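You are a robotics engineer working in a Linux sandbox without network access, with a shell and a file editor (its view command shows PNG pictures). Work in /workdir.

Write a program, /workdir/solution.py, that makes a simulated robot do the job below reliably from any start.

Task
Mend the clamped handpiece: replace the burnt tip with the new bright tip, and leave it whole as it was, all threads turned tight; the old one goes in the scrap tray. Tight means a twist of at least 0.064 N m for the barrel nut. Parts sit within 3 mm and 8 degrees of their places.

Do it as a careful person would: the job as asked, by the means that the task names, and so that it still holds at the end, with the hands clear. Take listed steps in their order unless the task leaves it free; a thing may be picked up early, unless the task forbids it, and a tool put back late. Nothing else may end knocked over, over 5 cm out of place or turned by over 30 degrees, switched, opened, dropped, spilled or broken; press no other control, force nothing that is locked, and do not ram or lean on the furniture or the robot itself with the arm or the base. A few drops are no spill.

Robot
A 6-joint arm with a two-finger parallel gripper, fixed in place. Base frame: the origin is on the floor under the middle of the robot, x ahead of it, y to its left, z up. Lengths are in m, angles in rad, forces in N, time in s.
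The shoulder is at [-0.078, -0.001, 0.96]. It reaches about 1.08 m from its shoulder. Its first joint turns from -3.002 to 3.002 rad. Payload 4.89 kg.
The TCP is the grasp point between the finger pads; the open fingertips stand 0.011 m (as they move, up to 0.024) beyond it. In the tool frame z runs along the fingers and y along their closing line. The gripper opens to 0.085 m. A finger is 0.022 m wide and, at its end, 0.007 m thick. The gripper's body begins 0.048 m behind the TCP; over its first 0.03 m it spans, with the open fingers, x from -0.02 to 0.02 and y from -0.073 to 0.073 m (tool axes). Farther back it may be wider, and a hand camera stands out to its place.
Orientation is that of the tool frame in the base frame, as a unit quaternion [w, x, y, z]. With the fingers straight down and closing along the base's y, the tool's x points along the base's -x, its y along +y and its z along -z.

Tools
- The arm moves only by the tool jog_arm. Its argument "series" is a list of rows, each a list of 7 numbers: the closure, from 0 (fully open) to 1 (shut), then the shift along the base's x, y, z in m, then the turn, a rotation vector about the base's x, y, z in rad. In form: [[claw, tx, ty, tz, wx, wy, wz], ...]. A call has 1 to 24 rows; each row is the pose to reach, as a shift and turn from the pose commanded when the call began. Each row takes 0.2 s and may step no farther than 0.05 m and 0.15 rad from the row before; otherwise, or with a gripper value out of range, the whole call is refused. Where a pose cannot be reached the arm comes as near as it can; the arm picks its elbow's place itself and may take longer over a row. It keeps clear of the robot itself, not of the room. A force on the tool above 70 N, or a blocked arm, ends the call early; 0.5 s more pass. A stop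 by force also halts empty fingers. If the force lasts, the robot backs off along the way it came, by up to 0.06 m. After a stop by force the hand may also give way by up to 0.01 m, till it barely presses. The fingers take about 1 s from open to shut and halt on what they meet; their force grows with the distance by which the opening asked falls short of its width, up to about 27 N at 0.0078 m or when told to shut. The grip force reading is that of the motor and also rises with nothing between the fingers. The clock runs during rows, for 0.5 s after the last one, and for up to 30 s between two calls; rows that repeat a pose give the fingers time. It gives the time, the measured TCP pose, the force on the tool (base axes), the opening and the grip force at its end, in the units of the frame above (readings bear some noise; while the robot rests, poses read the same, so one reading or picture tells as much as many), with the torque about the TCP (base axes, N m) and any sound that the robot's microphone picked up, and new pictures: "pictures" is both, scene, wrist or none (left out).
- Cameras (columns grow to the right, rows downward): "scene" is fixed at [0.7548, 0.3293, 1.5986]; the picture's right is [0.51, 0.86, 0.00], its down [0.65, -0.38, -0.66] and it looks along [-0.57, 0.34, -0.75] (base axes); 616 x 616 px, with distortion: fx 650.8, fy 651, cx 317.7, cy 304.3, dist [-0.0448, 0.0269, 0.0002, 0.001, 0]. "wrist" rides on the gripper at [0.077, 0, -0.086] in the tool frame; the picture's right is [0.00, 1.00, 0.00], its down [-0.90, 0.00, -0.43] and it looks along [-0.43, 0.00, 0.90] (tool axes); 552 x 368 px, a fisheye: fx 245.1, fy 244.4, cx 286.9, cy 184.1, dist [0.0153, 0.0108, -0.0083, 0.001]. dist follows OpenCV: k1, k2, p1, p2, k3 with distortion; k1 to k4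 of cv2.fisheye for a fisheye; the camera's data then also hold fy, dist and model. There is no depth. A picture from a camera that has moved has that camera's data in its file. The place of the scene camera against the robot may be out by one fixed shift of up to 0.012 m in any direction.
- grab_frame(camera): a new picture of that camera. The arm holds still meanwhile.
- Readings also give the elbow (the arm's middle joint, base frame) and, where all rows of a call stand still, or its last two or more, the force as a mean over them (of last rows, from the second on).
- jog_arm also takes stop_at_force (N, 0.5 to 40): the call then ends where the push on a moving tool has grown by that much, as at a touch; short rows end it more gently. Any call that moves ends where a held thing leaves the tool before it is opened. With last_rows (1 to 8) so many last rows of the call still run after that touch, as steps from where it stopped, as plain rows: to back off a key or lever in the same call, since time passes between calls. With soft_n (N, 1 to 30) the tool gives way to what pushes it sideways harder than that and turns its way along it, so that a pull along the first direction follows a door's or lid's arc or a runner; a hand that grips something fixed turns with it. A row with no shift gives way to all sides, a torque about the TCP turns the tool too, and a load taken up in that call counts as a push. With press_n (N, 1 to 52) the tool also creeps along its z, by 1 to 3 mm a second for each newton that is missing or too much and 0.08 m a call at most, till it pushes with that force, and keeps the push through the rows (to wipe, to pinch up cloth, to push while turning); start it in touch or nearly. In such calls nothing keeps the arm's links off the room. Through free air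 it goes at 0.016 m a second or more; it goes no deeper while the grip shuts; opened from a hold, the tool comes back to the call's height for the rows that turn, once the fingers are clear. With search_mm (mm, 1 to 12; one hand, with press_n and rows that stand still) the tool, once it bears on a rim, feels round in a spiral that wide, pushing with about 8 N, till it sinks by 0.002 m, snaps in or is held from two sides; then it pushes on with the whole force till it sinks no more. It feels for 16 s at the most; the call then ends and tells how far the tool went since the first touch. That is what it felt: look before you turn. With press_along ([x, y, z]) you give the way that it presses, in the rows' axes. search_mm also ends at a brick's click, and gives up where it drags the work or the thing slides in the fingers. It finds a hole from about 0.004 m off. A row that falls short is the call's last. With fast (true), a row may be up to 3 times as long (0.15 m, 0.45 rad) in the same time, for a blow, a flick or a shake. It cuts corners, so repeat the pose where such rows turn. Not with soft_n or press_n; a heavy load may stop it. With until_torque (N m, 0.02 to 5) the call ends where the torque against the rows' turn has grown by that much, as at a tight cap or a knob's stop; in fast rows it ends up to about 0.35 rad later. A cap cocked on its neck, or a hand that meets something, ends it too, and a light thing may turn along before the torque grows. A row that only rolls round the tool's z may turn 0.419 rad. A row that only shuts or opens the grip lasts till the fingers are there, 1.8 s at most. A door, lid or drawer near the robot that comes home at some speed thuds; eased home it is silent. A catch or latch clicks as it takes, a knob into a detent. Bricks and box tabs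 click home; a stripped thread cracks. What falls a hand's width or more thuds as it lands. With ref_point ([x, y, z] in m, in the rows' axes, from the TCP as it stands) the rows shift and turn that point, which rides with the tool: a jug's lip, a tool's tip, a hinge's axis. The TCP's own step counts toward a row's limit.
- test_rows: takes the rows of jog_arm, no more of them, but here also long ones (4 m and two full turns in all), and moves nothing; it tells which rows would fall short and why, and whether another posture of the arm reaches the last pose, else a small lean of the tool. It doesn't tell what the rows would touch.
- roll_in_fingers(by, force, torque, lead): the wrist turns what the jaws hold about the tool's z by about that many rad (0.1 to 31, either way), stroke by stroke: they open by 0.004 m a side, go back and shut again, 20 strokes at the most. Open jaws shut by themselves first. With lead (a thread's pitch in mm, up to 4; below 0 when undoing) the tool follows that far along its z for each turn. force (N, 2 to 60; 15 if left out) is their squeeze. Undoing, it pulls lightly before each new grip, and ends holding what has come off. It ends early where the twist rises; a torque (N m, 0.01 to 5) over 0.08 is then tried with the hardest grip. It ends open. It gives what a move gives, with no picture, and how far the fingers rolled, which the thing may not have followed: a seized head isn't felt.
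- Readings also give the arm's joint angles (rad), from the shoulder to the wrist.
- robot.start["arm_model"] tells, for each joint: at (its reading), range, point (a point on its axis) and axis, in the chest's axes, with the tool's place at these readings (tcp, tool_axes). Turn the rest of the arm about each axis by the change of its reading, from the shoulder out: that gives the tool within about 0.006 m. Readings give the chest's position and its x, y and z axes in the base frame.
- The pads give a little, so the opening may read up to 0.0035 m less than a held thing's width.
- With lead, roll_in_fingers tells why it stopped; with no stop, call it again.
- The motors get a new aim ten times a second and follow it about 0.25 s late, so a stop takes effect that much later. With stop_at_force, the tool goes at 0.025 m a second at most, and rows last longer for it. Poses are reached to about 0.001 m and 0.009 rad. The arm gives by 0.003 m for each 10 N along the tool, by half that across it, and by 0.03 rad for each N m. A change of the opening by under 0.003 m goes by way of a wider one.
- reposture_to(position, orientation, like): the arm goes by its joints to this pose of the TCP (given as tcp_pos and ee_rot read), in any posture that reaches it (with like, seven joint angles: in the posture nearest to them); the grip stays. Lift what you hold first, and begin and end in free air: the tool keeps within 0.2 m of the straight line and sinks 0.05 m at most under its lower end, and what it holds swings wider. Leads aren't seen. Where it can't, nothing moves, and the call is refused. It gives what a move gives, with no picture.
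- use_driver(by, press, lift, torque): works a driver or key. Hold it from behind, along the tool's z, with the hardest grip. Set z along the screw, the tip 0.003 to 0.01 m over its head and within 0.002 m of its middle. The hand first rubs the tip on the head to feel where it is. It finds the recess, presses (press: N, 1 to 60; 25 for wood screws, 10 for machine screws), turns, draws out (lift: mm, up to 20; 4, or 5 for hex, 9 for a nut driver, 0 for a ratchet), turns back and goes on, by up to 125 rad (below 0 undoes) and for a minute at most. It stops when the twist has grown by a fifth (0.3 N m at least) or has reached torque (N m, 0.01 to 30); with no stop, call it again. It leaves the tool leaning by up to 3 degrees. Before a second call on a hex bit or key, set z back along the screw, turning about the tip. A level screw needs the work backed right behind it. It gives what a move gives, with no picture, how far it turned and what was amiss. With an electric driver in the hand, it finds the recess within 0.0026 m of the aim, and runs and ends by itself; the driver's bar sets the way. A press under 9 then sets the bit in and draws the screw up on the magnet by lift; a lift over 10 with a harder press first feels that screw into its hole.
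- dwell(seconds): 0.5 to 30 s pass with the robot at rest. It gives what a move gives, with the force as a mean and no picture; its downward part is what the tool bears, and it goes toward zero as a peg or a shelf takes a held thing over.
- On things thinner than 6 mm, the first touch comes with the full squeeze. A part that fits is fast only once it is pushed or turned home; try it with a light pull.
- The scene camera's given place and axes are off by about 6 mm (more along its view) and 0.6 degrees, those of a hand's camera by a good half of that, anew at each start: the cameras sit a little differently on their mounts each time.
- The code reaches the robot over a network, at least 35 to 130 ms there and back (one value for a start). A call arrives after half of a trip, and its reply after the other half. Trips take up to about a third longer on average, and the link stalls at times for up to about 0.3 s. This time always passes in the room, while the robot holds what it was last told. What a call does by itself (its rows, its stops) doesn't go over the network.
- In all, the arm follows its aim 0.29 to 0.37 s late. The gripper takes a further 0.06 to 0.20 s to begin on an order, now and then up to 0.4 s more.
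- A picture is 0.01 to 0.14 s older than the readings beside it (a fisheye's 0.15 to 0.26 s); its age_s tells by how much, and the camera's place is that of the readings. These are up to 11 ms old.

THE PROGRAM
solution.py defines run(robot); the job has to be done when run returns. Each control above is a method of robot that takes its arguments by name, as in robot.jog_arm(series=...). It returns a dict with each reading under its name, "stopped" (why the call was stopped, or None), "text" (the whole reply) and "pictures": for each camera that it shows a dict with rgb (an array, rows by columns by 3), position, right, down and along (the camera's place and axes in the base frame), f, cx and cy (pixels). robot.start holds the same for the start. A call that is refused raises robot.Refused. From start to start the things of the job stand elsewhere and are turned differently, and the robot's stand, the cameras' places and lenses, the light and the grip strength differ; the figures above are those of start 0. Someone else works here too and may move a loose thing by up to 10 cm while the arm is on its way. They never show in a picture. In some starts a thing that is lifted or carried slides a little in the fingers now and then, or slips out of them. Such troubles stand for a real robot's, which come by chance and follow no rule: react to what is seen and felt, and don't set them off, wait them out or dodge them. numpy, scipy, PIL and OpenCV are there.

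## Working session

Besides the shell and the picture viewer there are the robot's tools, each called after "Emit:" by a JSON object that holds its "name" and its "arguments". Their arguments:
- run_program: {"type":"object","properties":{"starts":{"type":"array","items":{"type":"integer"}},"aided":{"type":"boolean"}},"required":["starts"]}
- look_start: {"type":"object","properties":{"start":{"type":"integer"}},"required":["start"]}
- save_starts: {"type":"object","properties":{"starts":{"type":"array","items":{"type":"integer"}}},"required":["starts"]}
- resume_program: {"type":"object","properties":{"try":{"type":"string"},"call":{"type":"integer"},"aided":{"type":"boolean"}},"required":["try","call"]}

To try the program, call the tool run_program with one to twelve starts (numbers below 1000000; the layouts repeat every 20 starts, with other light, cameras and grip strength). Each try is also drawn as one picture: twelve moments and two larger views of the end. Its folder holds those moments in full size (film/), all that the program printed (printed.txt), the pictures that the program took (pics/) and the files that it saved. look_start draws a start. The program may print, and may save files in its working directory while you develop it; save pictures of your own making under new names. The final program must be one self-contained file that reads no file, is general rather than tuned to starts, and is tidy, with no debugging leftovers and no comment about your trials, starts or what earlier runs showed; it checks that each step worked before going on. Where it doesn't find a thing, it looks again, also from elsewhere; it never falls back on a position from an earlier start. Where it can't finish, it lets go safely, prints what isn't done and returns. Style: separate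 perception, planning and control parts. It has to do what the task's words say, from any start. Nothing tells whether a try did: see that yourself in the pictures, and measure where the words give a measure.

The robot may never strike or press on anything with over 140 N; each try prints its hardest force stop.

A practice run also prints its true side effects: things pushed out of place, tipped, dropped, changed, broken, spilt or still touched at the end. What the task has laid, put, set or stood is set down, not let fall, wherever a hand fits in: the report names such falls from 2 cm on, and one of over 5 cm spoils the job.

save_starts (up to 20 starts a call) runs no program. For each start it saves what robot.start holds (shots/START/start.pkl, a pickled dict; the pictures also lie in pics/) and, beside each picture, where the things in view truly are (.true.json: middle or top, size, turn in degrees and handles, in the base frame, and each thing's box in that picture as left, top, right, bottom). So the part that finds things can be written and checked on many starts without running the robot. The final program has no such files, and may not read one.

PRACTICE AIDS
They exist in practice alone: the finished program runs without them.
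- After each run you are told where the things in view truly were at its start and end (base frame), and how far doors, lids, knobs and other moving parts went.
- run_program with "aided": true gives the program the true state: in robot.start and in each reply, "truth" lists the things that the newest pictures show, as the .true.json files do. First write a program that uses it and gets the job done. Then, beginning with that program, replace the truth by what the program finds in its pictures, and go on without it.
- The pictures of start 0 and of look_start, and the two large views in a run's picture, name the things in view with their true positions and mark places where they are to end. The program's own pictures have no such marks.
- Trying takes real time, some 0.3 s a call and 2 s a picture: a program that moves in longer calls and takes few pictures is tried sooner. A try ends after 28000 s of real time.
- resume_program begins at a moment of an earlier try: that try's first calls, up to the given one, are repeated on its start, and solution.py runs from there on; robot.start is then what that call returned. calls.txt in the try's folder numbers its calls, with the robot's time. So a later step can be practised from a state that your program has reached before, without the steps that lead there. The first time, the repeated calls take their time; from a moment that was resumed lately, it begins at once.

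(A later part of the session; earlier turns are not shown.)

```bash
cd /workdir && ls && wc -l src/*.py && cat build.sh && cat dev/t_chg.py
```

```text
__pycache__
build.sh
dbg.sh
dev
inj.sh
pics
runs
shots
solution.py
src
src_v035
src_v036
src_v1
start0
  107 src/0_head.py
  502 src/1_perception.py
  437 src/2_planning.py
  132 src/3_control.py
  420 src/4_job.py
   56 src/debug.py
 1654 total
#!/bin/bash
cd /workdir; cat src/[0-9]_*.py > ${1:-solution.py}
import sys; sys.path.insert(0,'dev')
from chg import *
from multiprocessing import Pool
import importlib
class Change:
    """How surely each cell of a plan shows a part that an earlier view from the same pose does not."""
    def __init__(self, view, earlier, centre, part):
        self.plan, before = (Plan(v, centre, 0.34, 0.001) for v in (view, earlier))
        self.seen = self.plan.seen & before.seen
        now, then = (np.log(cv2.GaussianBlur(plan.rgb, (0, 0), 0.7) + 15) for plan in (self.plan, before))
        near = self.seen & (self.plan.range < 0.16)
        now -= np.median((now - then)[near], axis=0)
        slack = np.ones((3, 3))
        excess = now - np.clip(now, cv2.erode(then, slack), cv2.dilate(then, slack))
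        plausible = (now[..., 2] > np.median(now[near, 2])) == (part is not OLD_TIP)
        self.evidence = np.clip((np.abs(excess @ part.tone) - LO[part.name]) / WID[part.name], 0, 1) * plausible
LO={'burnt tip':0.25,'bright tip':0.1,'barrel nut':0.15}; WID={'burnt tip':0.3,'bright tip':0.25,'barrel nut':0.3}
def resting(part, middle, yaw, lying, floor):
    if not lying:
        return Placed(at_height(middle, floor(middle)))
    placed = Placed(at_height(middle, floor(middle) + part.radius() - NUT_COLLAR * np.cos(part.lying_tilt)), yaw, part.lying_tilt)
    placed.point = placed.point + part.length / 3 * heading(yaw)
    return placed
def overlap_about(changes, point, part):
    cells = [(c.plan.view, c.plan.points[near], c.evidence[near]) for c in changes
             for near in [c.seen & (np.linalg.norm(c.plan.points[..., :2] - point[:2], axis=-1) < part.length * 0.9)]]
    along = np.linspace(part.radius() / 2, part.length - part.radius(part.length) / 2, 16)
    def overlap(placed):
        shared, either = 0.0, 30.0
        for view, points, evidence in cells:
            if not len(points): continue
            centres = placed.along(along)
            gain = (view.position[2] - points[0, 2]) / (view.position[2] - centres[:, 2])
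            centres = view.position + gain[:, None] * (centres - view.position)
            inside = (gain * part.radius(along) - cdist(points, centres)).max(1)
            outline = np.clip(0.5 + inside / 0.002, 0, 1)
            shared += outline @ evidence
            either += outline.sum() + evidence.sum() - outline @ evidence
        return shared / either
    return overlap
from scipy.spatial.distance import cdist
def find_fallen(changes, part, floor):
    guesses = []
    for c in changes:
        labels, count = ndimage.label(c.seen & (c.evidence > 0.5))
        areas = np.bincount(labels.ravel())[1:] * c.plan.cell ** 2
        ok = np.flatnonzero((areas > part.radius() ** 2) & (areas < 5 * part.length * part.radius()))
        for label in ok[np.argsort(-areas[ok])][:5] + 1:
            points = c.plan.points[labels == label]
            middle = points.mean(0)
            yaw = bearing(np.linalg.svd(points - middle, full_matrices=False)[2][0])
            overlap = overlap_about(changes, middle, part)
            foot = c.plan.view.on_level(middle, floor(middle) + part.length / 2.5)
            for lying, start in ((False, (*foot[:2], 0)), (True, (*middle[:2], yaw)), (True, (*middle[:2], yaw + np.pi))):
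                guesses.append((overlap(resting(part, start, start[2], lying, floor)), lying, np.array(start), overlap))
    best = []
    for _, lying, start, overlap in sorted(guesses, key=lambda g: -g[0])[:6]:
        fit = minimize(lambda x: -overlap(resting(part, x, x[2], lying, floor)), start, method='Nelder-Mead',
                       options={'initial_simplex': start + np.vstack([np.zeros(3), np.diag([0.003, 0.003, 0.15])]), 'maxfev': 60})
        best.append((-fit.fun, resting(part, fit.x, fit.x[2], lying, floor)))
    return max(best, key=lambda b: b[0], default=(0, None))
def work(d):
    place,refs,sets=load(d); out=[]
    peg=Placed(peg_feet(place.rack)[0])
    def floor(p):
        for thing,size in place.oblongs():
            o=at_height(p,thing.point[2])-thing.point
            if abs(o@heading(thing.yaw))<size[0]/2 and abs(o@heading(thing.yaw+np.pi/2))<size[1]/2:
                return place.bench+TRAY_FLOOR if thing is place.tray else thing.point[2]
        return place.bench
    known={}
    for part,views,T in sets:
      for q in (part,)+((NEW_TIP,) if part is OLD_TIP else (OLD_TIP,) if part is NUT else ()):
        t0=time.time()
        ch=[Change(v,r,place.axis+0.003*UP,q) for v,r in zip(views,refs)]
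        for c in ch:
            h=np.linspace(0,HANDPIECE_TOP,50)
            c.seen&=~c.plan.hidden_by(Placed(place.axis).along(h),np.where(h<JAW_TOP,JAW_REACH,HANDLE_RADIUS))
            for k,pl in [*known.items(),(NEW_TIP,peg)]:
                if k is OLD_TIP and level_distance(pl.point,place.tray.point)<0.04: continue
                a=np.linspace(0,k.length,20); c.seen&=~c.plan.hidden_by(pl.along(a),k.radius(a)+0.003)
        s,f=find_fallen(ch,q,floor)
        t=T.get(q.name) if q is part else None
        if q is part and f is not None and s>0.2: known[part]=f
        if t is None or t['centre'][2]>0.85: out.append((q.name,'absent' if q is not part else 'unseen',d[5:],round(s,2),f and np.round(f.point-place.axis,3))); continue
        e=f and (f.along(q.length/2)-t['centre'])*1000
        dy=f and f.tilt and round(np.degrees(wrapped(f.yaw-np.radians(t['yaw']-90))))
        out.append((q.name,f"tilt {t['tilt']:3d}",d[5:],f"z {t['foot_top_z'][0]:.3f} d {level_distance(t['centre'],place.axis):.3f}",round(s,2),f and round(f.tilt,1),e,dy,f'{time.time()-t0:.0f}s'))
    return out
if __name__=='__main__':
    with Pool(2) as p: R=p.map(work,sys.argv[1:])
    for o in sorted([o for r in R for o in r],key=lambda o:o[:2]): print(*o)
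```

```bash
cd /workdir && cat src/0_head.py src/1_perception.py
```

```text
"""Change the tip of a clamped soldering handpiece.

The barrel nut is unscrewed and stood on the bench, the burnt tip is laid in the scrap tray,
the bright tip is pushed on the heater, and the nut is screwed back and tightened. A part that
slips out of the fingers is looked for and taken up again.

Parts of this file: the dimensions of the things, perception (pictures to places), planning
(places to poses), control (poses to motions), and the job that ties them together.
Lengths are in m, angles in rad, forces in N. Places are in the robot's base frame.
"""
from contextlib import contextmanager
from dataclasses import dataclass, field, replace
from functools import partial
from itertools import product

import cv2
import numpy as np
from scipy import ndimage
from scipy.optimize import least_squares, minimize
from scipy.spatial.transform import Rotation

# ------------------------------------------------------------------------------------------
# Dimensions. Heights are counted from the bench top, whose own height is measured.
# ------------------------------------------------------------------------------------------
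USUAL_BENCH_HEIGHT = 0.75       # only aims the first look
SCREW_SPACING = 0.050           # the clamp's four screws form a square about the handpiece
SCREW_HEIGHT = 0.0107
PLATE_SIZE = (0.062, 0.062)     # of the clamp's foot
KNOB_REACH, KNOB_TOP = 0.032, 0.05
JAW_REACH, JAW_TOP = 0.023, 0.075
HANDLE_RADIUS = 0.013
HANDPIECE_TOP = 0.192
THREAD_PITCH_MM = 0.75
THREAD_LENGTH = 0.0045

RACK_SIZE = (0.076, 0.026)
RACK_HEIGHT = 0.009
PEG_OFFSET = 0.022              # from the rack's middle to either peg

TRAY_SIZE = (0.080, 0.056)
TRAY_HEIGHT = 0.017
TRAY_FLOOR = 0.004

UP = np.array([0.0, 0.0, 1.0])


@dataclass(frozen=True)
class Part:
    """A round part of the handpiece."""
    name: str
    outline: tuple              # pairs of a distance from its foot and its radius there
    tone: tuple                 # weights of log red, green and blue by which it stands out on the bench
    lying_tilt: float           # of its axis from the upright, when it lies on the bench
    seat: float                 # height of its foot when it has slid down the handpiece
    post_top: float             # height of the top that it is passed over
    hang: float                 # from the TCP down to its foot, when it is held upright
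    waist: float                # from its foot to where the fingers' corners take it when it lies

    @property
    def length(self):
        return self.outline[-1][0]

    @property
    def least_width(self):
        """The opening under which the fingers cannot be holding it."""
        return 2 * self.radius(self.waist) - 0.0018

    def radius(self, along=0.0):
        return np.interp(along, *zip(*self.outline))


BRIGHT, BROWN = (0.5, 0.5, 0.5), (2.0, 0.0, -2.7)
NUT_COLLAR = 0.013              # length of the nut's knurled collar
NUT = Part('barrel nut', ((0, 0.00875), (NUT_COLLAR, 0.00875), (0.017, 0.0046), (0.0535, 0.0046)), tone=BRIGHT,
           lying_tilt=1.675, seat=0.1305, post_top=HANDPIECE_TOP, hang=0.027, waist=0.044)
NEW_TIP = Part('bright tip', ((0, 0.0032), (0.027, 0.0032), (0.029, 0.0023), (0.042, 0.0006)), tone=BRIGHT,
               lying_tilt=np.pi / 2, seat=0.150, post_top=0.175, hang=0.0305, waist=0.022)
OLD_TIP = replace(NEW_TIP, name='burnt tip', tone=BROWN, hang=0.036)


class Unfinished(Exception):
    """The job cannot be carried on."""


def heading(angle):
    """The level unit vector at this angle from the x axis."""
    return np.array([np.cos(angle), np.sin(angle), 0.0])


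def bearing(vector):
    """The angle of a vector's level part from the x axis."""
    return float(np.arctan2(vector[1], vector[0]))


def wrapped(angle, period=2 * np.pi):
    """The angle's equivalent that is nearest to zero."""
    return (angle + period / 2) % period - period / 2


def at_height(point, z):
    return np.array([point[0], point[1], z])


def level_distance(a, b):
    return float(np.hypot(a[0] - b[0], a[1] - b[1]))


# ------------------------------------------------------------------------------------------
# Perception
# ------------------------------------------------------------------------------------------
@dataclass
class Placed:
    """Where a thing is: a point of it, and the heading of its long side.

    Of a round part, the point is the middle of its foot, and its top is tipped by tilt away
    from that heading.
    """
    point: np.ndarray
    yaw: float = 0.0
    tilt: float = 0.0

    def along(self, distance):
        """The point of a round part's axis at a distance from its foot."""
        axis = np.cos(self.tilt) * UP - np.sin(self.tilt) * heading(self.yaw)
        return self.point + np.multiply.outer(distance, axis)

    def agrees_with(self, other):
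        """Whether two sightings of a round part have both of its ends at about the same places."""
        ends = np.array([0.0, 0.04])
        return np.linalg.norm(self.along(ends) - other.along(ends), axis=1).max() < 0.007


class View:
    """A picture, with its camera's pose and lens.

    mount corrects the camera's pose: a shift and a rotation vector, in the camera's axes.
    blind_row is the first row of the picture in which the robot's own fingers may show.
    """

    def __init__(self, picture, mount=np.zeros(6), blind_row=np.inf):
        self.picture = picture
        self.blind_row = blind_row
        self.rgb = np.asarray(picture['rgb'], np.float32)
        given = np.column_stack([picture['right'], picture['down'], picture['along']])
        given = Rotation.from_matrix(given)
        self.position = np.asarray(picture['position'], float) + given.apply(mount[:3])
        self.axes = (given * Rotation.from_rotvec(mount[3:])).as_matrix()

    def remounted(self, mount):
        return View(self.picture, mount, self.blind_row)

    def project(self, points, mount=None):
        """Pixel (column, row) of each point; NaN for points that the lens does not take in."""
        local = (np.asarray(points, float) - self.position) @ self.axes
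        if mount is not None:
            local = (local - mount[:3]) @ Rotation.from_rotvec(mount[3:]).as_matrix()
        x, y, z = np.moveaxis(local, -1, 0)
        lens = self.picture
        k = lens['dist']
        off_axis = np.arctan2(np.hypot(x, y), z)
        if lens['model'] == 'fisheye':
            t = off_axis ** 2
            gain = off_axis * (1 + t * (k[0] + t * (k[1] + t * (k[2] + t * k[3]))))
            gain = np.where(off_axis < 1.05, gain / np.maximum(np.hypot(x, y), 1e-9), np.nan)
            u, v = x * gain, y * gain
        else:
            depth = np.where(off_axis < 0.8, z, np.nan)
            a, b = x / depth, y / depth
            t = a * a + b * b
            gain = 1 + t * (k[0] + t * (k[1] + t * k[4]))
            u = a * gain + 2 * k[2] * a * b + k[3] * (t + 2 * a * a)
            v = b * gain + 2 * k[3] * a * b + k[2] * (t + 2 * b * b)
        return np.stack([lens['f'] * u + lens['cx'], lens['fy'] * v + lens['cy']], -1)

    def colours(self, points):
        """The colour seen at each point of a 2-D array of points, and whether it is in view."""
        pixels = np.nan_to_num(self.project(points), nan=-10.0).astype(np.float32)
        columns, rows = pixels[..., 0], pixels[..., 1]
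        height, width = self.rgb.shape[:2]
        seen = (columns > 1) & (columns < width - 2) & (rows > 1)
        seen &= rows < min(height - 2, self.blind_row)
        rgb = cv2.remap(self.rgb, columns, rows, cv2.INTER_LINEAR, borderMode=cv2.BORDER_REPLICATE)
        return rgb, seen

    def on_level(self, point, z):
        """Where the line of sight through a point meets the level z."""
        ray = point - self.position
        return self.position + ray * (z - self.position[2]) / ray[2]


class Plan:
    """A view redrawn as a map of the level through its centre."""

    def __init__(self, view, centre, radius, cell):
        self.view = view
        self.cell = cell
        steps = np.arange(-round(radius / cell), round(radius / cell) + 1) * cell
        x, y = np.meshgrid(centre[0] + steps, centre[1] + steps)
        self.points = np.stack([x, y, np.full_like(x, centre[2])], -1)
        self.rgb, self.seen = view.colours(self.points)
        self.range = np.hypot(x - centre[0], y - centre[1])

    def filled(self, image):
        """The image, with its median in the places that are out of view."""
        usual = np.median(image[self.seen]) if self.seen.any() else 0.0
        return np.where(self.seen, image, usual).astype(np.float32)

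    def best(self, score):
        """The highest score, and the point that has it."""
        index = np.unravel_index(np.argmax(score), score.shape)
        return float(score[index]), self.points[index]

    def hidden_by(self, centres, radii):
        """The cells that a chain of balls hides from the camera."""
        eye, corner = self.view.position, self.points[0, 0]
        mask = np.zeros(self.seen.shape, np.uint8)
        for centre, radius in zip(centres, radii):
            gain = (eye[2] - corner[2]) / max(eye[2] - centre[2], 0.01)
            x, y, _ = np.rint(16 * (eye + gain * (centre - eye) - corner) / self.cell)
            cv2.circle(mask, (int(x), int(y)), round(16 * gain * radius / self.cell), 1, -1, shift=4)
        return mask > 0

    def inside(self, oblong, size, margin):
        """The cells within an oblong that is widened by a margin."""
        offsets = self.points - oblong.point
        return ((np.abs(offsets @ heading(oblong.yaw)) < size[0] / 2 + margin)
                & (np.abs(offsets @ heading(oblong.yaw + np.pi / 2)) < size[1] / 2 + margin))


def lightness(rgb):
    return np.log(rgb.mean(-1) + 10)


def greenness(rgb):
    red, green, blue = np.moveaxis(rgb, -1, 0)
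    return np.minimum(green - red, 3 * (green - blue) + 8) / (green + 15)


def redness(rgb):
    red, green, blue = np.moveaxis(rgb, -1, 0)
    return np.clip((red - np.maximum(green, blue)) / 100, 0, 1)


def ring_mean(image, cell, inner, outer):
    """For each cell of a map, the mean over the ring between two radii about it."""
    steps = np.arange(-np.ceil(outer / cell), np.ceil(outer / cell) + 1) * cell
    distance = np.hypot(*np.meshgrid(steps, steps))
    ring = ((distance >= inner) & (distance < outer)).astype(np.float32)
    return cv2.filter2D(image.astype(np.float32), -1, ring / ring.sum())


def local_median(tone, cell):
    """For each cell of a map of log tones, the median over the few centimetres about it."""
    levels = np.uint8(np.clip(128.5 + 50 * tone, 0, 255))
    return (cv2.medianBlur(levels, 2 * round(0.024 / cell) + 1) - 128.0) / 50


def clamp_candidates(view, centre, radius):
    """Places of the dark green patches that are about the clamp's size, likeliest first."""
    plan = Plan(view, centre, radius, 0.003)
    smooth = cv2.GaussianBlur(plan.rgb, (0, 0), 0.8)
    green = plan.seen & (greenness(smooth) > 0.15) & (smooth[..., 1] < 130)
    score = ring_mean(green, plan.cell, 0, 0.04) - 2 * ring_mean(green, plan.cell, 0.06, 0.09)
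    beside_tray = ring_mean(plan.seen & (redness(smooth) > 0.5), plan.cell, 0, 0.25) > 0.008
    score = np.where(score > 0.1, score + beside_tray, 0)
    found = []
    while len(found) < 4:
        value, point = plan.best(score)
        if value <= 0:
            break
        found.append(point)
        score[np.linalg.norm(plan.points - point, axis=-1) < 0.1] = 0
    return found


def screw_points(clamp, spacing=SCREW_SPACING):
    corners = clamp.yaw + np.pi / 4 + np.arange(4) * np.pi / 2
    return np.array([clamp.point + heading(a) * spacing / np.sqrt(2) for a in corners])


def find_screws(view, near, radius, size_doubt):
    """The clamp's square of bright screws on green, placed at the depth that its size tells."""
    plan = Plan(view, near, radius + 0.06, 0.001)
    light = plan.filled(lightness(plan.rgb))
    spots = cv2.GaussianBlur(light, (0, 0), 1.3) - cv2.GaussianBlur(light, (0, 0), 4.0)
    spots *= np.clip(2 * ring_mean(greenness(plan.rgb) > 0.1, plan.cell, 0.004, 0.007), 0, 1)
    middle = (slice(60, -60), slice(60, -60))
    best = (0.0, None, None)
    for spacing in SCREW_SPACING * (1 + np.arange(-size_doubt, size_doubt + 0.001, 0.025)):
        for yaw in np.radians(np.arange(0, 90, 2)):
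            offsets = np.rint(screw_points(Placed(np.zeros(3), yaw), spacing) / plan.cell).astype(int)
            corners = np.sort([np.roll(spots, (-dy, -dx), (0, 1))[middle] for dx, dy, _ in offsets], axis=0)
            score = corners[1] + 0.5 * corners[0] + 0.25 * (corners[2] + corners[3])
            index = np.unravel_index(np.argmax(score), score.shape)
            if score[index] > best[0] and corners[1][index] > 0.06:
                best = (score[index], Placed(plan.points[middle][index], yaw), spacing)
    _, square, spacing = best
    if square is None:
        return None
    marks = {n: spot_pixel(view, point) for n, point in enumerate(screw_points(square, spacing))}
    marks = {n: pixel for n, pixel in marks.items() if pixel is not None}
    if len(marks) < 3:
        return None

    def misses(x):
        pixels = view.project(screw_points(Placed(x[:3], x[3])))
        return np.concatenate([pixels[n] - pixel for n, pixel in marks.items()])

    fit = least_squares(misses, [*square.point, square.yaw], x_scale=[0.001, 0.001, 0.005, 0.02])
    return Placed(fit.x[:3], fit.x[3]) if np.abs(fit.fun).max() < 1.0 else None


def spot_pixel(view, point):
    """The exact pixel of a small bright spot at about this point, or None."""
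    plan = Plan(view, point, 0.009, 0.0003)
    grey = plan.rgb.mean(-1)
    if not plan.seen.all():
        return None
    _, middle = plan.best(np.where(plan.range < 0.004, cv2.GaussianBlur(grey, (0, 0), 4), 0))
    for _ in range(4):
        distance = np.linalg.norm(plan.points - middle, axis=-1)
        around, brightest = np.percentile(grey[(distance > 0.0042) & (distance < 0.0055)], [70, 95])
        peak = grey[distance < 0.002].max()
        if peak < 1.35 * around or peak < 1.2 * brightest:
            return None
        weight = np.clip((grey - around) / (peak - around) - 0.2, 0, 0.4) * (distance < 0.0042)
        middle = np.tensordot(weight, plan.points, 2) / weight.sum()
    return view.project(middle)


def calibrate(views, clamp):
    """Fit the hand camera's mount and the clamp's place to the screws seen in several views.

    The views carry no correction. Returns the mount, the clamp and the number of views that agree.
    """
    sightings = []
    for view in views:
        seen = find_screws(view, clamp.point, 0.02, 0.05)
        if seen is None:
            continue
        seen.yaw = clamp.yaw + wrapped(seen.yaw - clamp.yaw, np.pi / 2)
        marks = {n: spot_pixel(view, point) for n, point in enumerate(screw_points(seen))}
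        sightings.append((view, {n: pixel for n, pixel in marks.items() if pixel is not None}))
    doubt = np.array([0.004] * 3 + [0.007] * 3)

    def view_misses(x):
        screws = screw_points(Placed(x[6:9], x[9]))
        return [(view.project(screws[list(marks)], x[:6]) - list(marks.values())).ravel()
                for view, marks in sightings]

    fit = least_squares(lambda x: np.concatenate([*view_misses(x), 0.2 * x[:6] / doubt]),
                        [0] * 6 + [*clamp.point, clamp.yaw], loss='soft_l1', f_scale=0.3, x_scale=0.001)
    agreeing = sum(np.sqrt(np.mean(miss ** 2)) < 0.6 for miss in view_misses(fit.x))
    return fit.x[:6], Placed(fit.x[6:9], fit.x[9]), agreeing


def find_oblong(view, near, radius, size, feature, contrast):
    """A level oblong of this size that stands out by the feature on all of its sides, or None."""
    plan = Plan(view, near, radius + size[0] / 2 + 0.012, 0.002)
    image = plan.filled(feature(plan.rgb))
    middle = image.shape[0] // 2
    length, width = size
    best = (contrast, None)
    for degrees in range(0, 180, 5):
        turned = cv2.warpAffine(image, cv2.getRotationMatrix2D((middle, middle), degrees, 1), image.shape)

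        def patch(along, across, extent):
            cells = [2 * int(e / plan.cell / 2) + 1 for e in extent]
            return np.roll(cv2.blur(turned, cells), (-round(across / plan.cell), -round(along / plan.cell)), (0, 1))

        inner = np.min([patch(k * length / 3, 0, (length / 3 - 0.004, width - 0.005)) for k in (-1, 0, 1)], axis=0)
        outer = np.sort([patch(k * (length / 2 + 0.004), 0, (0.006, width)) for k in (-1, 1)]
                        + [patch(0, k * (width / 2 + 0.005), (length, 0.006)) for k in (-1, 1)], axis=0)
        value, point = plan.best(np.where(plan.range <= radius, inner - 0.7 * outer[3] - 0.3 * outer[2], 0))
        if value > best[0]:
            yaw = np.radians(degrees)
            best = (value, Placed(near + Rotation.from_rotvec(yaw * UP).apply(point - near), yaw))
    return best[1] and fit_outline(view, best[1], size, feature, contrast)


def fit_outline(view, guess, size, feature, contrast):
    """Shift and turn an oblong till its edges lie on the picture's; None unless three sides do."""
    share = np.linspace(-0.4, 0.4, 24)
    edge = np.concatenate([np.column_stack([np.full(24, s / 2), share]) for s in (1, -1)]
                          + [np.column_stack([share, np.full(24, s / 2)]) for s in (1, -1)]) * size
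    outward = np.repeat([[1, 0], [-1, 0], [0, 1], [0, -1]], 24, axis=0)
    depths = np.linspace(-0.003, 0.003, 12)
    local = edge + depths[:, None, None] * outward
    weights = -np.sin(depths / 0.0035 * np.pi)
    weights /= weights[weights > 0].sum()

    def placed(x):
        return Placed(guess.point + [x[0] * 0.001, x[1] * 0.001, 0], guess.yaw + x[2] * 0.03)

    def steps(x):
        oblong = placed(x)
        axes = np.array([heading(oblong.yaw), heading(oblong.yaw + np.pi / 2)])
        rgb, seen = view.colours(oblong.point + local @ axes)
        return weights @ feature(rgb), seen.all(0)

    usable = steps(np.zeros(3))[1]
    fit = minimize(lambda x: -(steps(x)[0] * usable).sum(), np.zeros(3), method='Nelder-Mead',
                   options={'initial_simplex': np.vstack([np.zeros(3), np.eye(3)]), 'xatol': 0.02, 'fatol': 1})
    sharp = (steps(fit.x)[0] > contrast / 2) & usable
    return placed(fit.x) if np.sum(sharp.reshape(4, -1).mean(1) > 0.4) >= 3 else None


def find_tray(view, bench, near, radius):
    return find_oblong(view, at_height(near, bench + TRAY_HEIGHT), radius, TRAY_SIZE, redness, 0.3)


def follow_tray(view, tray):
    """The tray measured anew close to where it was, or None if it is no longer there."""
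    return fit_outline(view, tray, TRAY_SIZE, redness, 0.3)


def find_rack(view, bench, near, radius):
    return find_oblong(view, at_height(near, bench + RACK_HEIGHT), radius, RACK_SIZE, lightness, 0.4)


def follow_rack(view, rack):
    """The rack measured anew close to where it was, or None if it is no longer there."""
    return fit_outline(view, rack, RACK_SIZE, lightness, 0.4)


def peg_feet(rack):
    return [rack.point + end * PEG_OFFSET * heading(rack.yaw) for end in (1, -1)]


def peg_shade(view, foot):
    """How much of the bright plate the thing on a peg darkens, as a width."""
    across = heading(bearing(foot - view.position) + np.pi / 2)
    offsets = np.linspace(-0.008, 0.008, 33)
    points = foot + np.linspace(0.002, 0.009, 6)[:, None, None] * UP + offsets[:, None] * across
    profile = view.colours(points)[0].mean((0, 2))
    plate = np.median(profile[np.abs(offsets) > 0.0055])
    return float(np.clip(1 - profile / plate, 0, 1).mean() * np.ptp(offsets))


def find_loaded_rack(view, bench, near, radius):
    """The rack if a tip stands on it, headed toward that tip's peg; else None."""
    rack = find_rack(view, bench, near, radius)
    if rack is None:
        return None
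    front, back = (peg_shade(view, foot) for foot in peg_feet(rack))
    if max(front, back) < 0.0018 or abs(front - back) < 0.0007:
        return None
    return Placed(rack.point, rack.yaw + (np.pi if back > front else 0))


def tray_patch(view, tray, part):
    """A plan of the tray's floor, its cells within the rim, and those that a part seems to cover.

    Unlike a shadow, a part is less red than the floor; only the burnt tip is darker as well.
    """
    plan = Plan(view, tray.point - (TRAY_HEIGHT - TRAY_FLOOR) * UP, TRAY_SIZE[0], 0.0005)
    rim = replace(tray, point=view.on_level(tray.point, plan.points[0, 0, 2]))
    inside = plan.inside(rim, TRAY_SIZE, -0.002) & plan.seen
    red, green, _ = np.moveaxis(plan.rgb + 10, -1, 0)
    dark = red < 0.72 * np.median(red[inside])
    dull = green / red > np.median((green / red)[inside]) + (0.09 if part is OLD_TIP else 0.3)
    return plan, inside, largest_patch(inside & dull & (dark == (part is OLD_TIP)))


def tray_holds_tip(view, tray):
    plan, _, patch = tray_patch(view, tray, OLD_TIP)
    return patch.sum() * plan.cell ** 2 > np.pi * OLD_TIP.radius() ** 2


def find_in_tray(view, tray, part):
    """The part where it stands or lies in the tray, or None."""
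    tray = follow_tray(view, tray)
    if tray is None:
        return None
    plan, inside, patch = tray_patch(view, tray, part)
    matches = match_outlines(plan, patch, inside, part, plan.points[0, 0, 2]) if patch.any() else []
    return max([(0.45, None), *matches], key=lambda entry: entry[0])[1]


def find_standing_nut(view, bench_map, near, radius):
    """The nut where it stands upright on the bench, found by its two bright rings; or None."""
    def ring_contrast(centre, reach, cell, inner, outer):
        plan = Plan(view, centre, reach + 0.015, cell)
        light = plan.filled(lightness(plan.rgb))
        ring = ring_mean(light, cell, inner, outer)
        rest = [ring_mean(light, cell, 0, inner - 0.001), ring_mean(light, cell, outer + 0.0008, outer + 0.0025)]
        return plan, np.where((plan.range <= reach) & bench_map.was_bare(plan), ring - np.maximum(*rest), 0)

    def score(foot, reach, cell):
        plan, top = ring_contrast(foot + NUT.length * UP, reach, cell, 0.0026, NUT.radius(NUT.length))
        _, collar = ring_contrast(foot + NUT_COLLAR * UP, reach, cell, 0.0055, NUT.radius())
        value, point = plan.best(np.minimum(top + collar, 4 * np.minimum(top, collar)))
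        return value, at_height(point, bench_map.level)

    value, foot = score(at_height(near, bench_map.level), radius, 0.0008)
    value, foot = score(foot, 0.002, 0.0002) if value > 0 else (0, None)
    return Placed(foot) if value > 0.45 else None


def find_part(view, part, bench_map, near, radius, known, least_overlap):
    """The part where it stands or lies on bench that was bare before, or None.

    known(plan) gives the cells that other things are known to cover.
    """
    standing = find_standing_nut(view, bench_map, near, radius) if part is NUT else None
    if standing is not None:
        return standing
    plan = Plan(view, at_height(near, bench_map.level + part.radius(part.waist)), radius + part.length, 0.0006)
    unknown = plan.seen & ~known(plan)
    bare = unknown & bench_map.was_bare(plan)
    if not bare.any():
        return None
    tone = cv2.GaussianBlur(np.log(plan.rgb + 10) @ np.float32(part.tone), (0, 0), 1.0)
    tone -= np.median(tone[bare])
    contrast = (tone - local_median(tone * bare, plan.cell)) * unknown
    best = (least_overlap, None)
    for usable, doubt in ((unknown, 0.0), (bare, 0.17)):    # whole patches, then what is on bare bench of them
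        for patch in part_patches(plan, contrast, usable, part):
            if bare[patch].mean() > 0.5 and plan.range[patch].min() < radius:
                for overlap, placed in match_outlines(plan, patch, usable, part, bench_map.level):
                    best = max(best, (overlap - doubt, placed), key=lambda entry: entry[0])
    return best[1]


def part_patches(plan, contrast, usable, part):
    """The patches of about the part's size that stand out alone, each cut at two levels."""
    labels, _ = ndimage.label(usable & (contrast > 0.2))
    areas = np.bincount(labels.ravel()) * plan.cell ** 2
    for label in np.flatnonzero((areas > 2.5 * part.radius() ** 2) & (areas < 5 * part.length * part.radius())):
        patch = labels == label
        strength = np.percentile(contrast[patch], 80)
        gap = cv2.distanceTransform(np.uint8(~patch), cv2.DIST_L2, 3) * plan.cell
        alone = np.mean(np.abs(contrast[(gap > 0.002) & (gap < 0.005)]) < 0.5 * strength)
        if label > 0 and strength > 0.33 and alone > 0.7:
            for share in (0.4, 0.2):
                yield ndimage.binary_fill_holes(patch & (contrast > share * strength))


def match_outlines(plan, patch, usable, part, level):
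    """How well a patch overlaps the part, standing or lying either way round: (overlap, place)."""
    points = plan.points[patch]
    middle = points.mean(0)
    yaw = bearing(np.linalg.svd(points - middle, full_matrices=False)[2][0])
    along = np.linspace(part.radius() / 2, part.length - part.radius(part.length) / 2, 40)
    lying = at_height(middle, level + part.radius() - NUT_COLLAR * np.cos(part.lying_tilt))
    guesses = [Placed(at_height(middle, level))]
    guesses += [Placed(lying + part.length / 3 * heading(way), way, part.lying_tilt) for way in (yaw, yaw + np.pi)]
    for guess in guesses:
        for _ in range(4):
            whole = plan.hidden_by(guess.along(along), part.radius(along))
            outline = whole & usable
            if outline.any():
                guess = replace(guess, point=guess.point + middle - plan.points[outline].mean(0))
        yield (outline & patch).sum() / ((outline | patch).sum() + 0.3 * (whole & ~usable).sum()), guess


class BenchMap:
    """What the first views show of the bench top about a point of it."""
    CELL = 0.002

    def __init__(self, views, centre, radius=0.34):
        plans = [Plan(view, centre, radius, self.CELL) for view in views]
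        self.level = centre[2]
        self.plan = plans[0]
        self.points = self.plan.points
        seen = np.sum([plan.seen for plan in plans], axis=0)
        votes = np.sum([plan.seen & looks_bare(plan) for plan in plans], axis=0)
        self.bare = ndimage.binary_erosion(largest_patch(ndimage.binary_opening(2 * votes > seen, iterations=3)))
        self.cluttered = (seen > 0) & (votes == 0)
        surely_bare = largest_patch((seen > 0) & (votes == seen))
        self.room = ndimage.distance_transform_edt(np.pad(surely_bare, 1))[1:-1, 1:-1] * self.CELL

    def count_as_bare(self, oblong, size):
        """Take the bench under a loose thing as bare, since that thing may be moved."""
        self.bare |= self.plan.inside(oblong, size, 0.012)

    def rule_out(self, point):
        """Take it that what shows about a point was there from the start."""
        self.bare &= np.linalg.norm((self.points - point)[..., :2], axis=-1) > 0.012

    def was_bare(self, plan):
        """The cells of a plan at whose places the bench was bare."""
        columns, rows = np.moveaxis((plan.points - self.points[0, 0])[..., :2] / self.CELL, -1, 0)
        return cv2.remap(np.uint8(self.bare), np.float32(columns), np.float32(rows), cv2.INTER_NEAREST) > 0


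def is_bare(view, point, radius):
    """Whether nothing lies on the bench within a radius of a point."""
    plan = Plan(view, point, 0.12, 0.001)
    return np.mean((looks_bare(plan) & plan.seen)[plan.range < radius]) > 0.99


def largest_patch(mask):
    labels, count = ndimage.label(mask)
    return labels == 1 + np.argmax(np.bincount(labels.ravel())[1:]) if count else mask


def looks_bare(plan):
    """Where a map shows the colour that prevails near its centre, which is the bench's."""
    logs = np.log(cv2.GaussianBlur(plan.rgb, (0, 0), 0.0014 / plan.cell) + 10)
    sample = logs[plan.seen & (plan.range < 0.16)]
    if len(sample) == 0:
        return np.zeros_like(plan.seen)
    offset = logs - np.median(sample, axis=0)
    light = offset.mean(-1)
    plain = light < local_median(light, plan.cell) + 0.13
    return plain & (np.abs(light) < 0.3) & (np.abs(offset - light[..., None]).max(-1) < 0.07)
```

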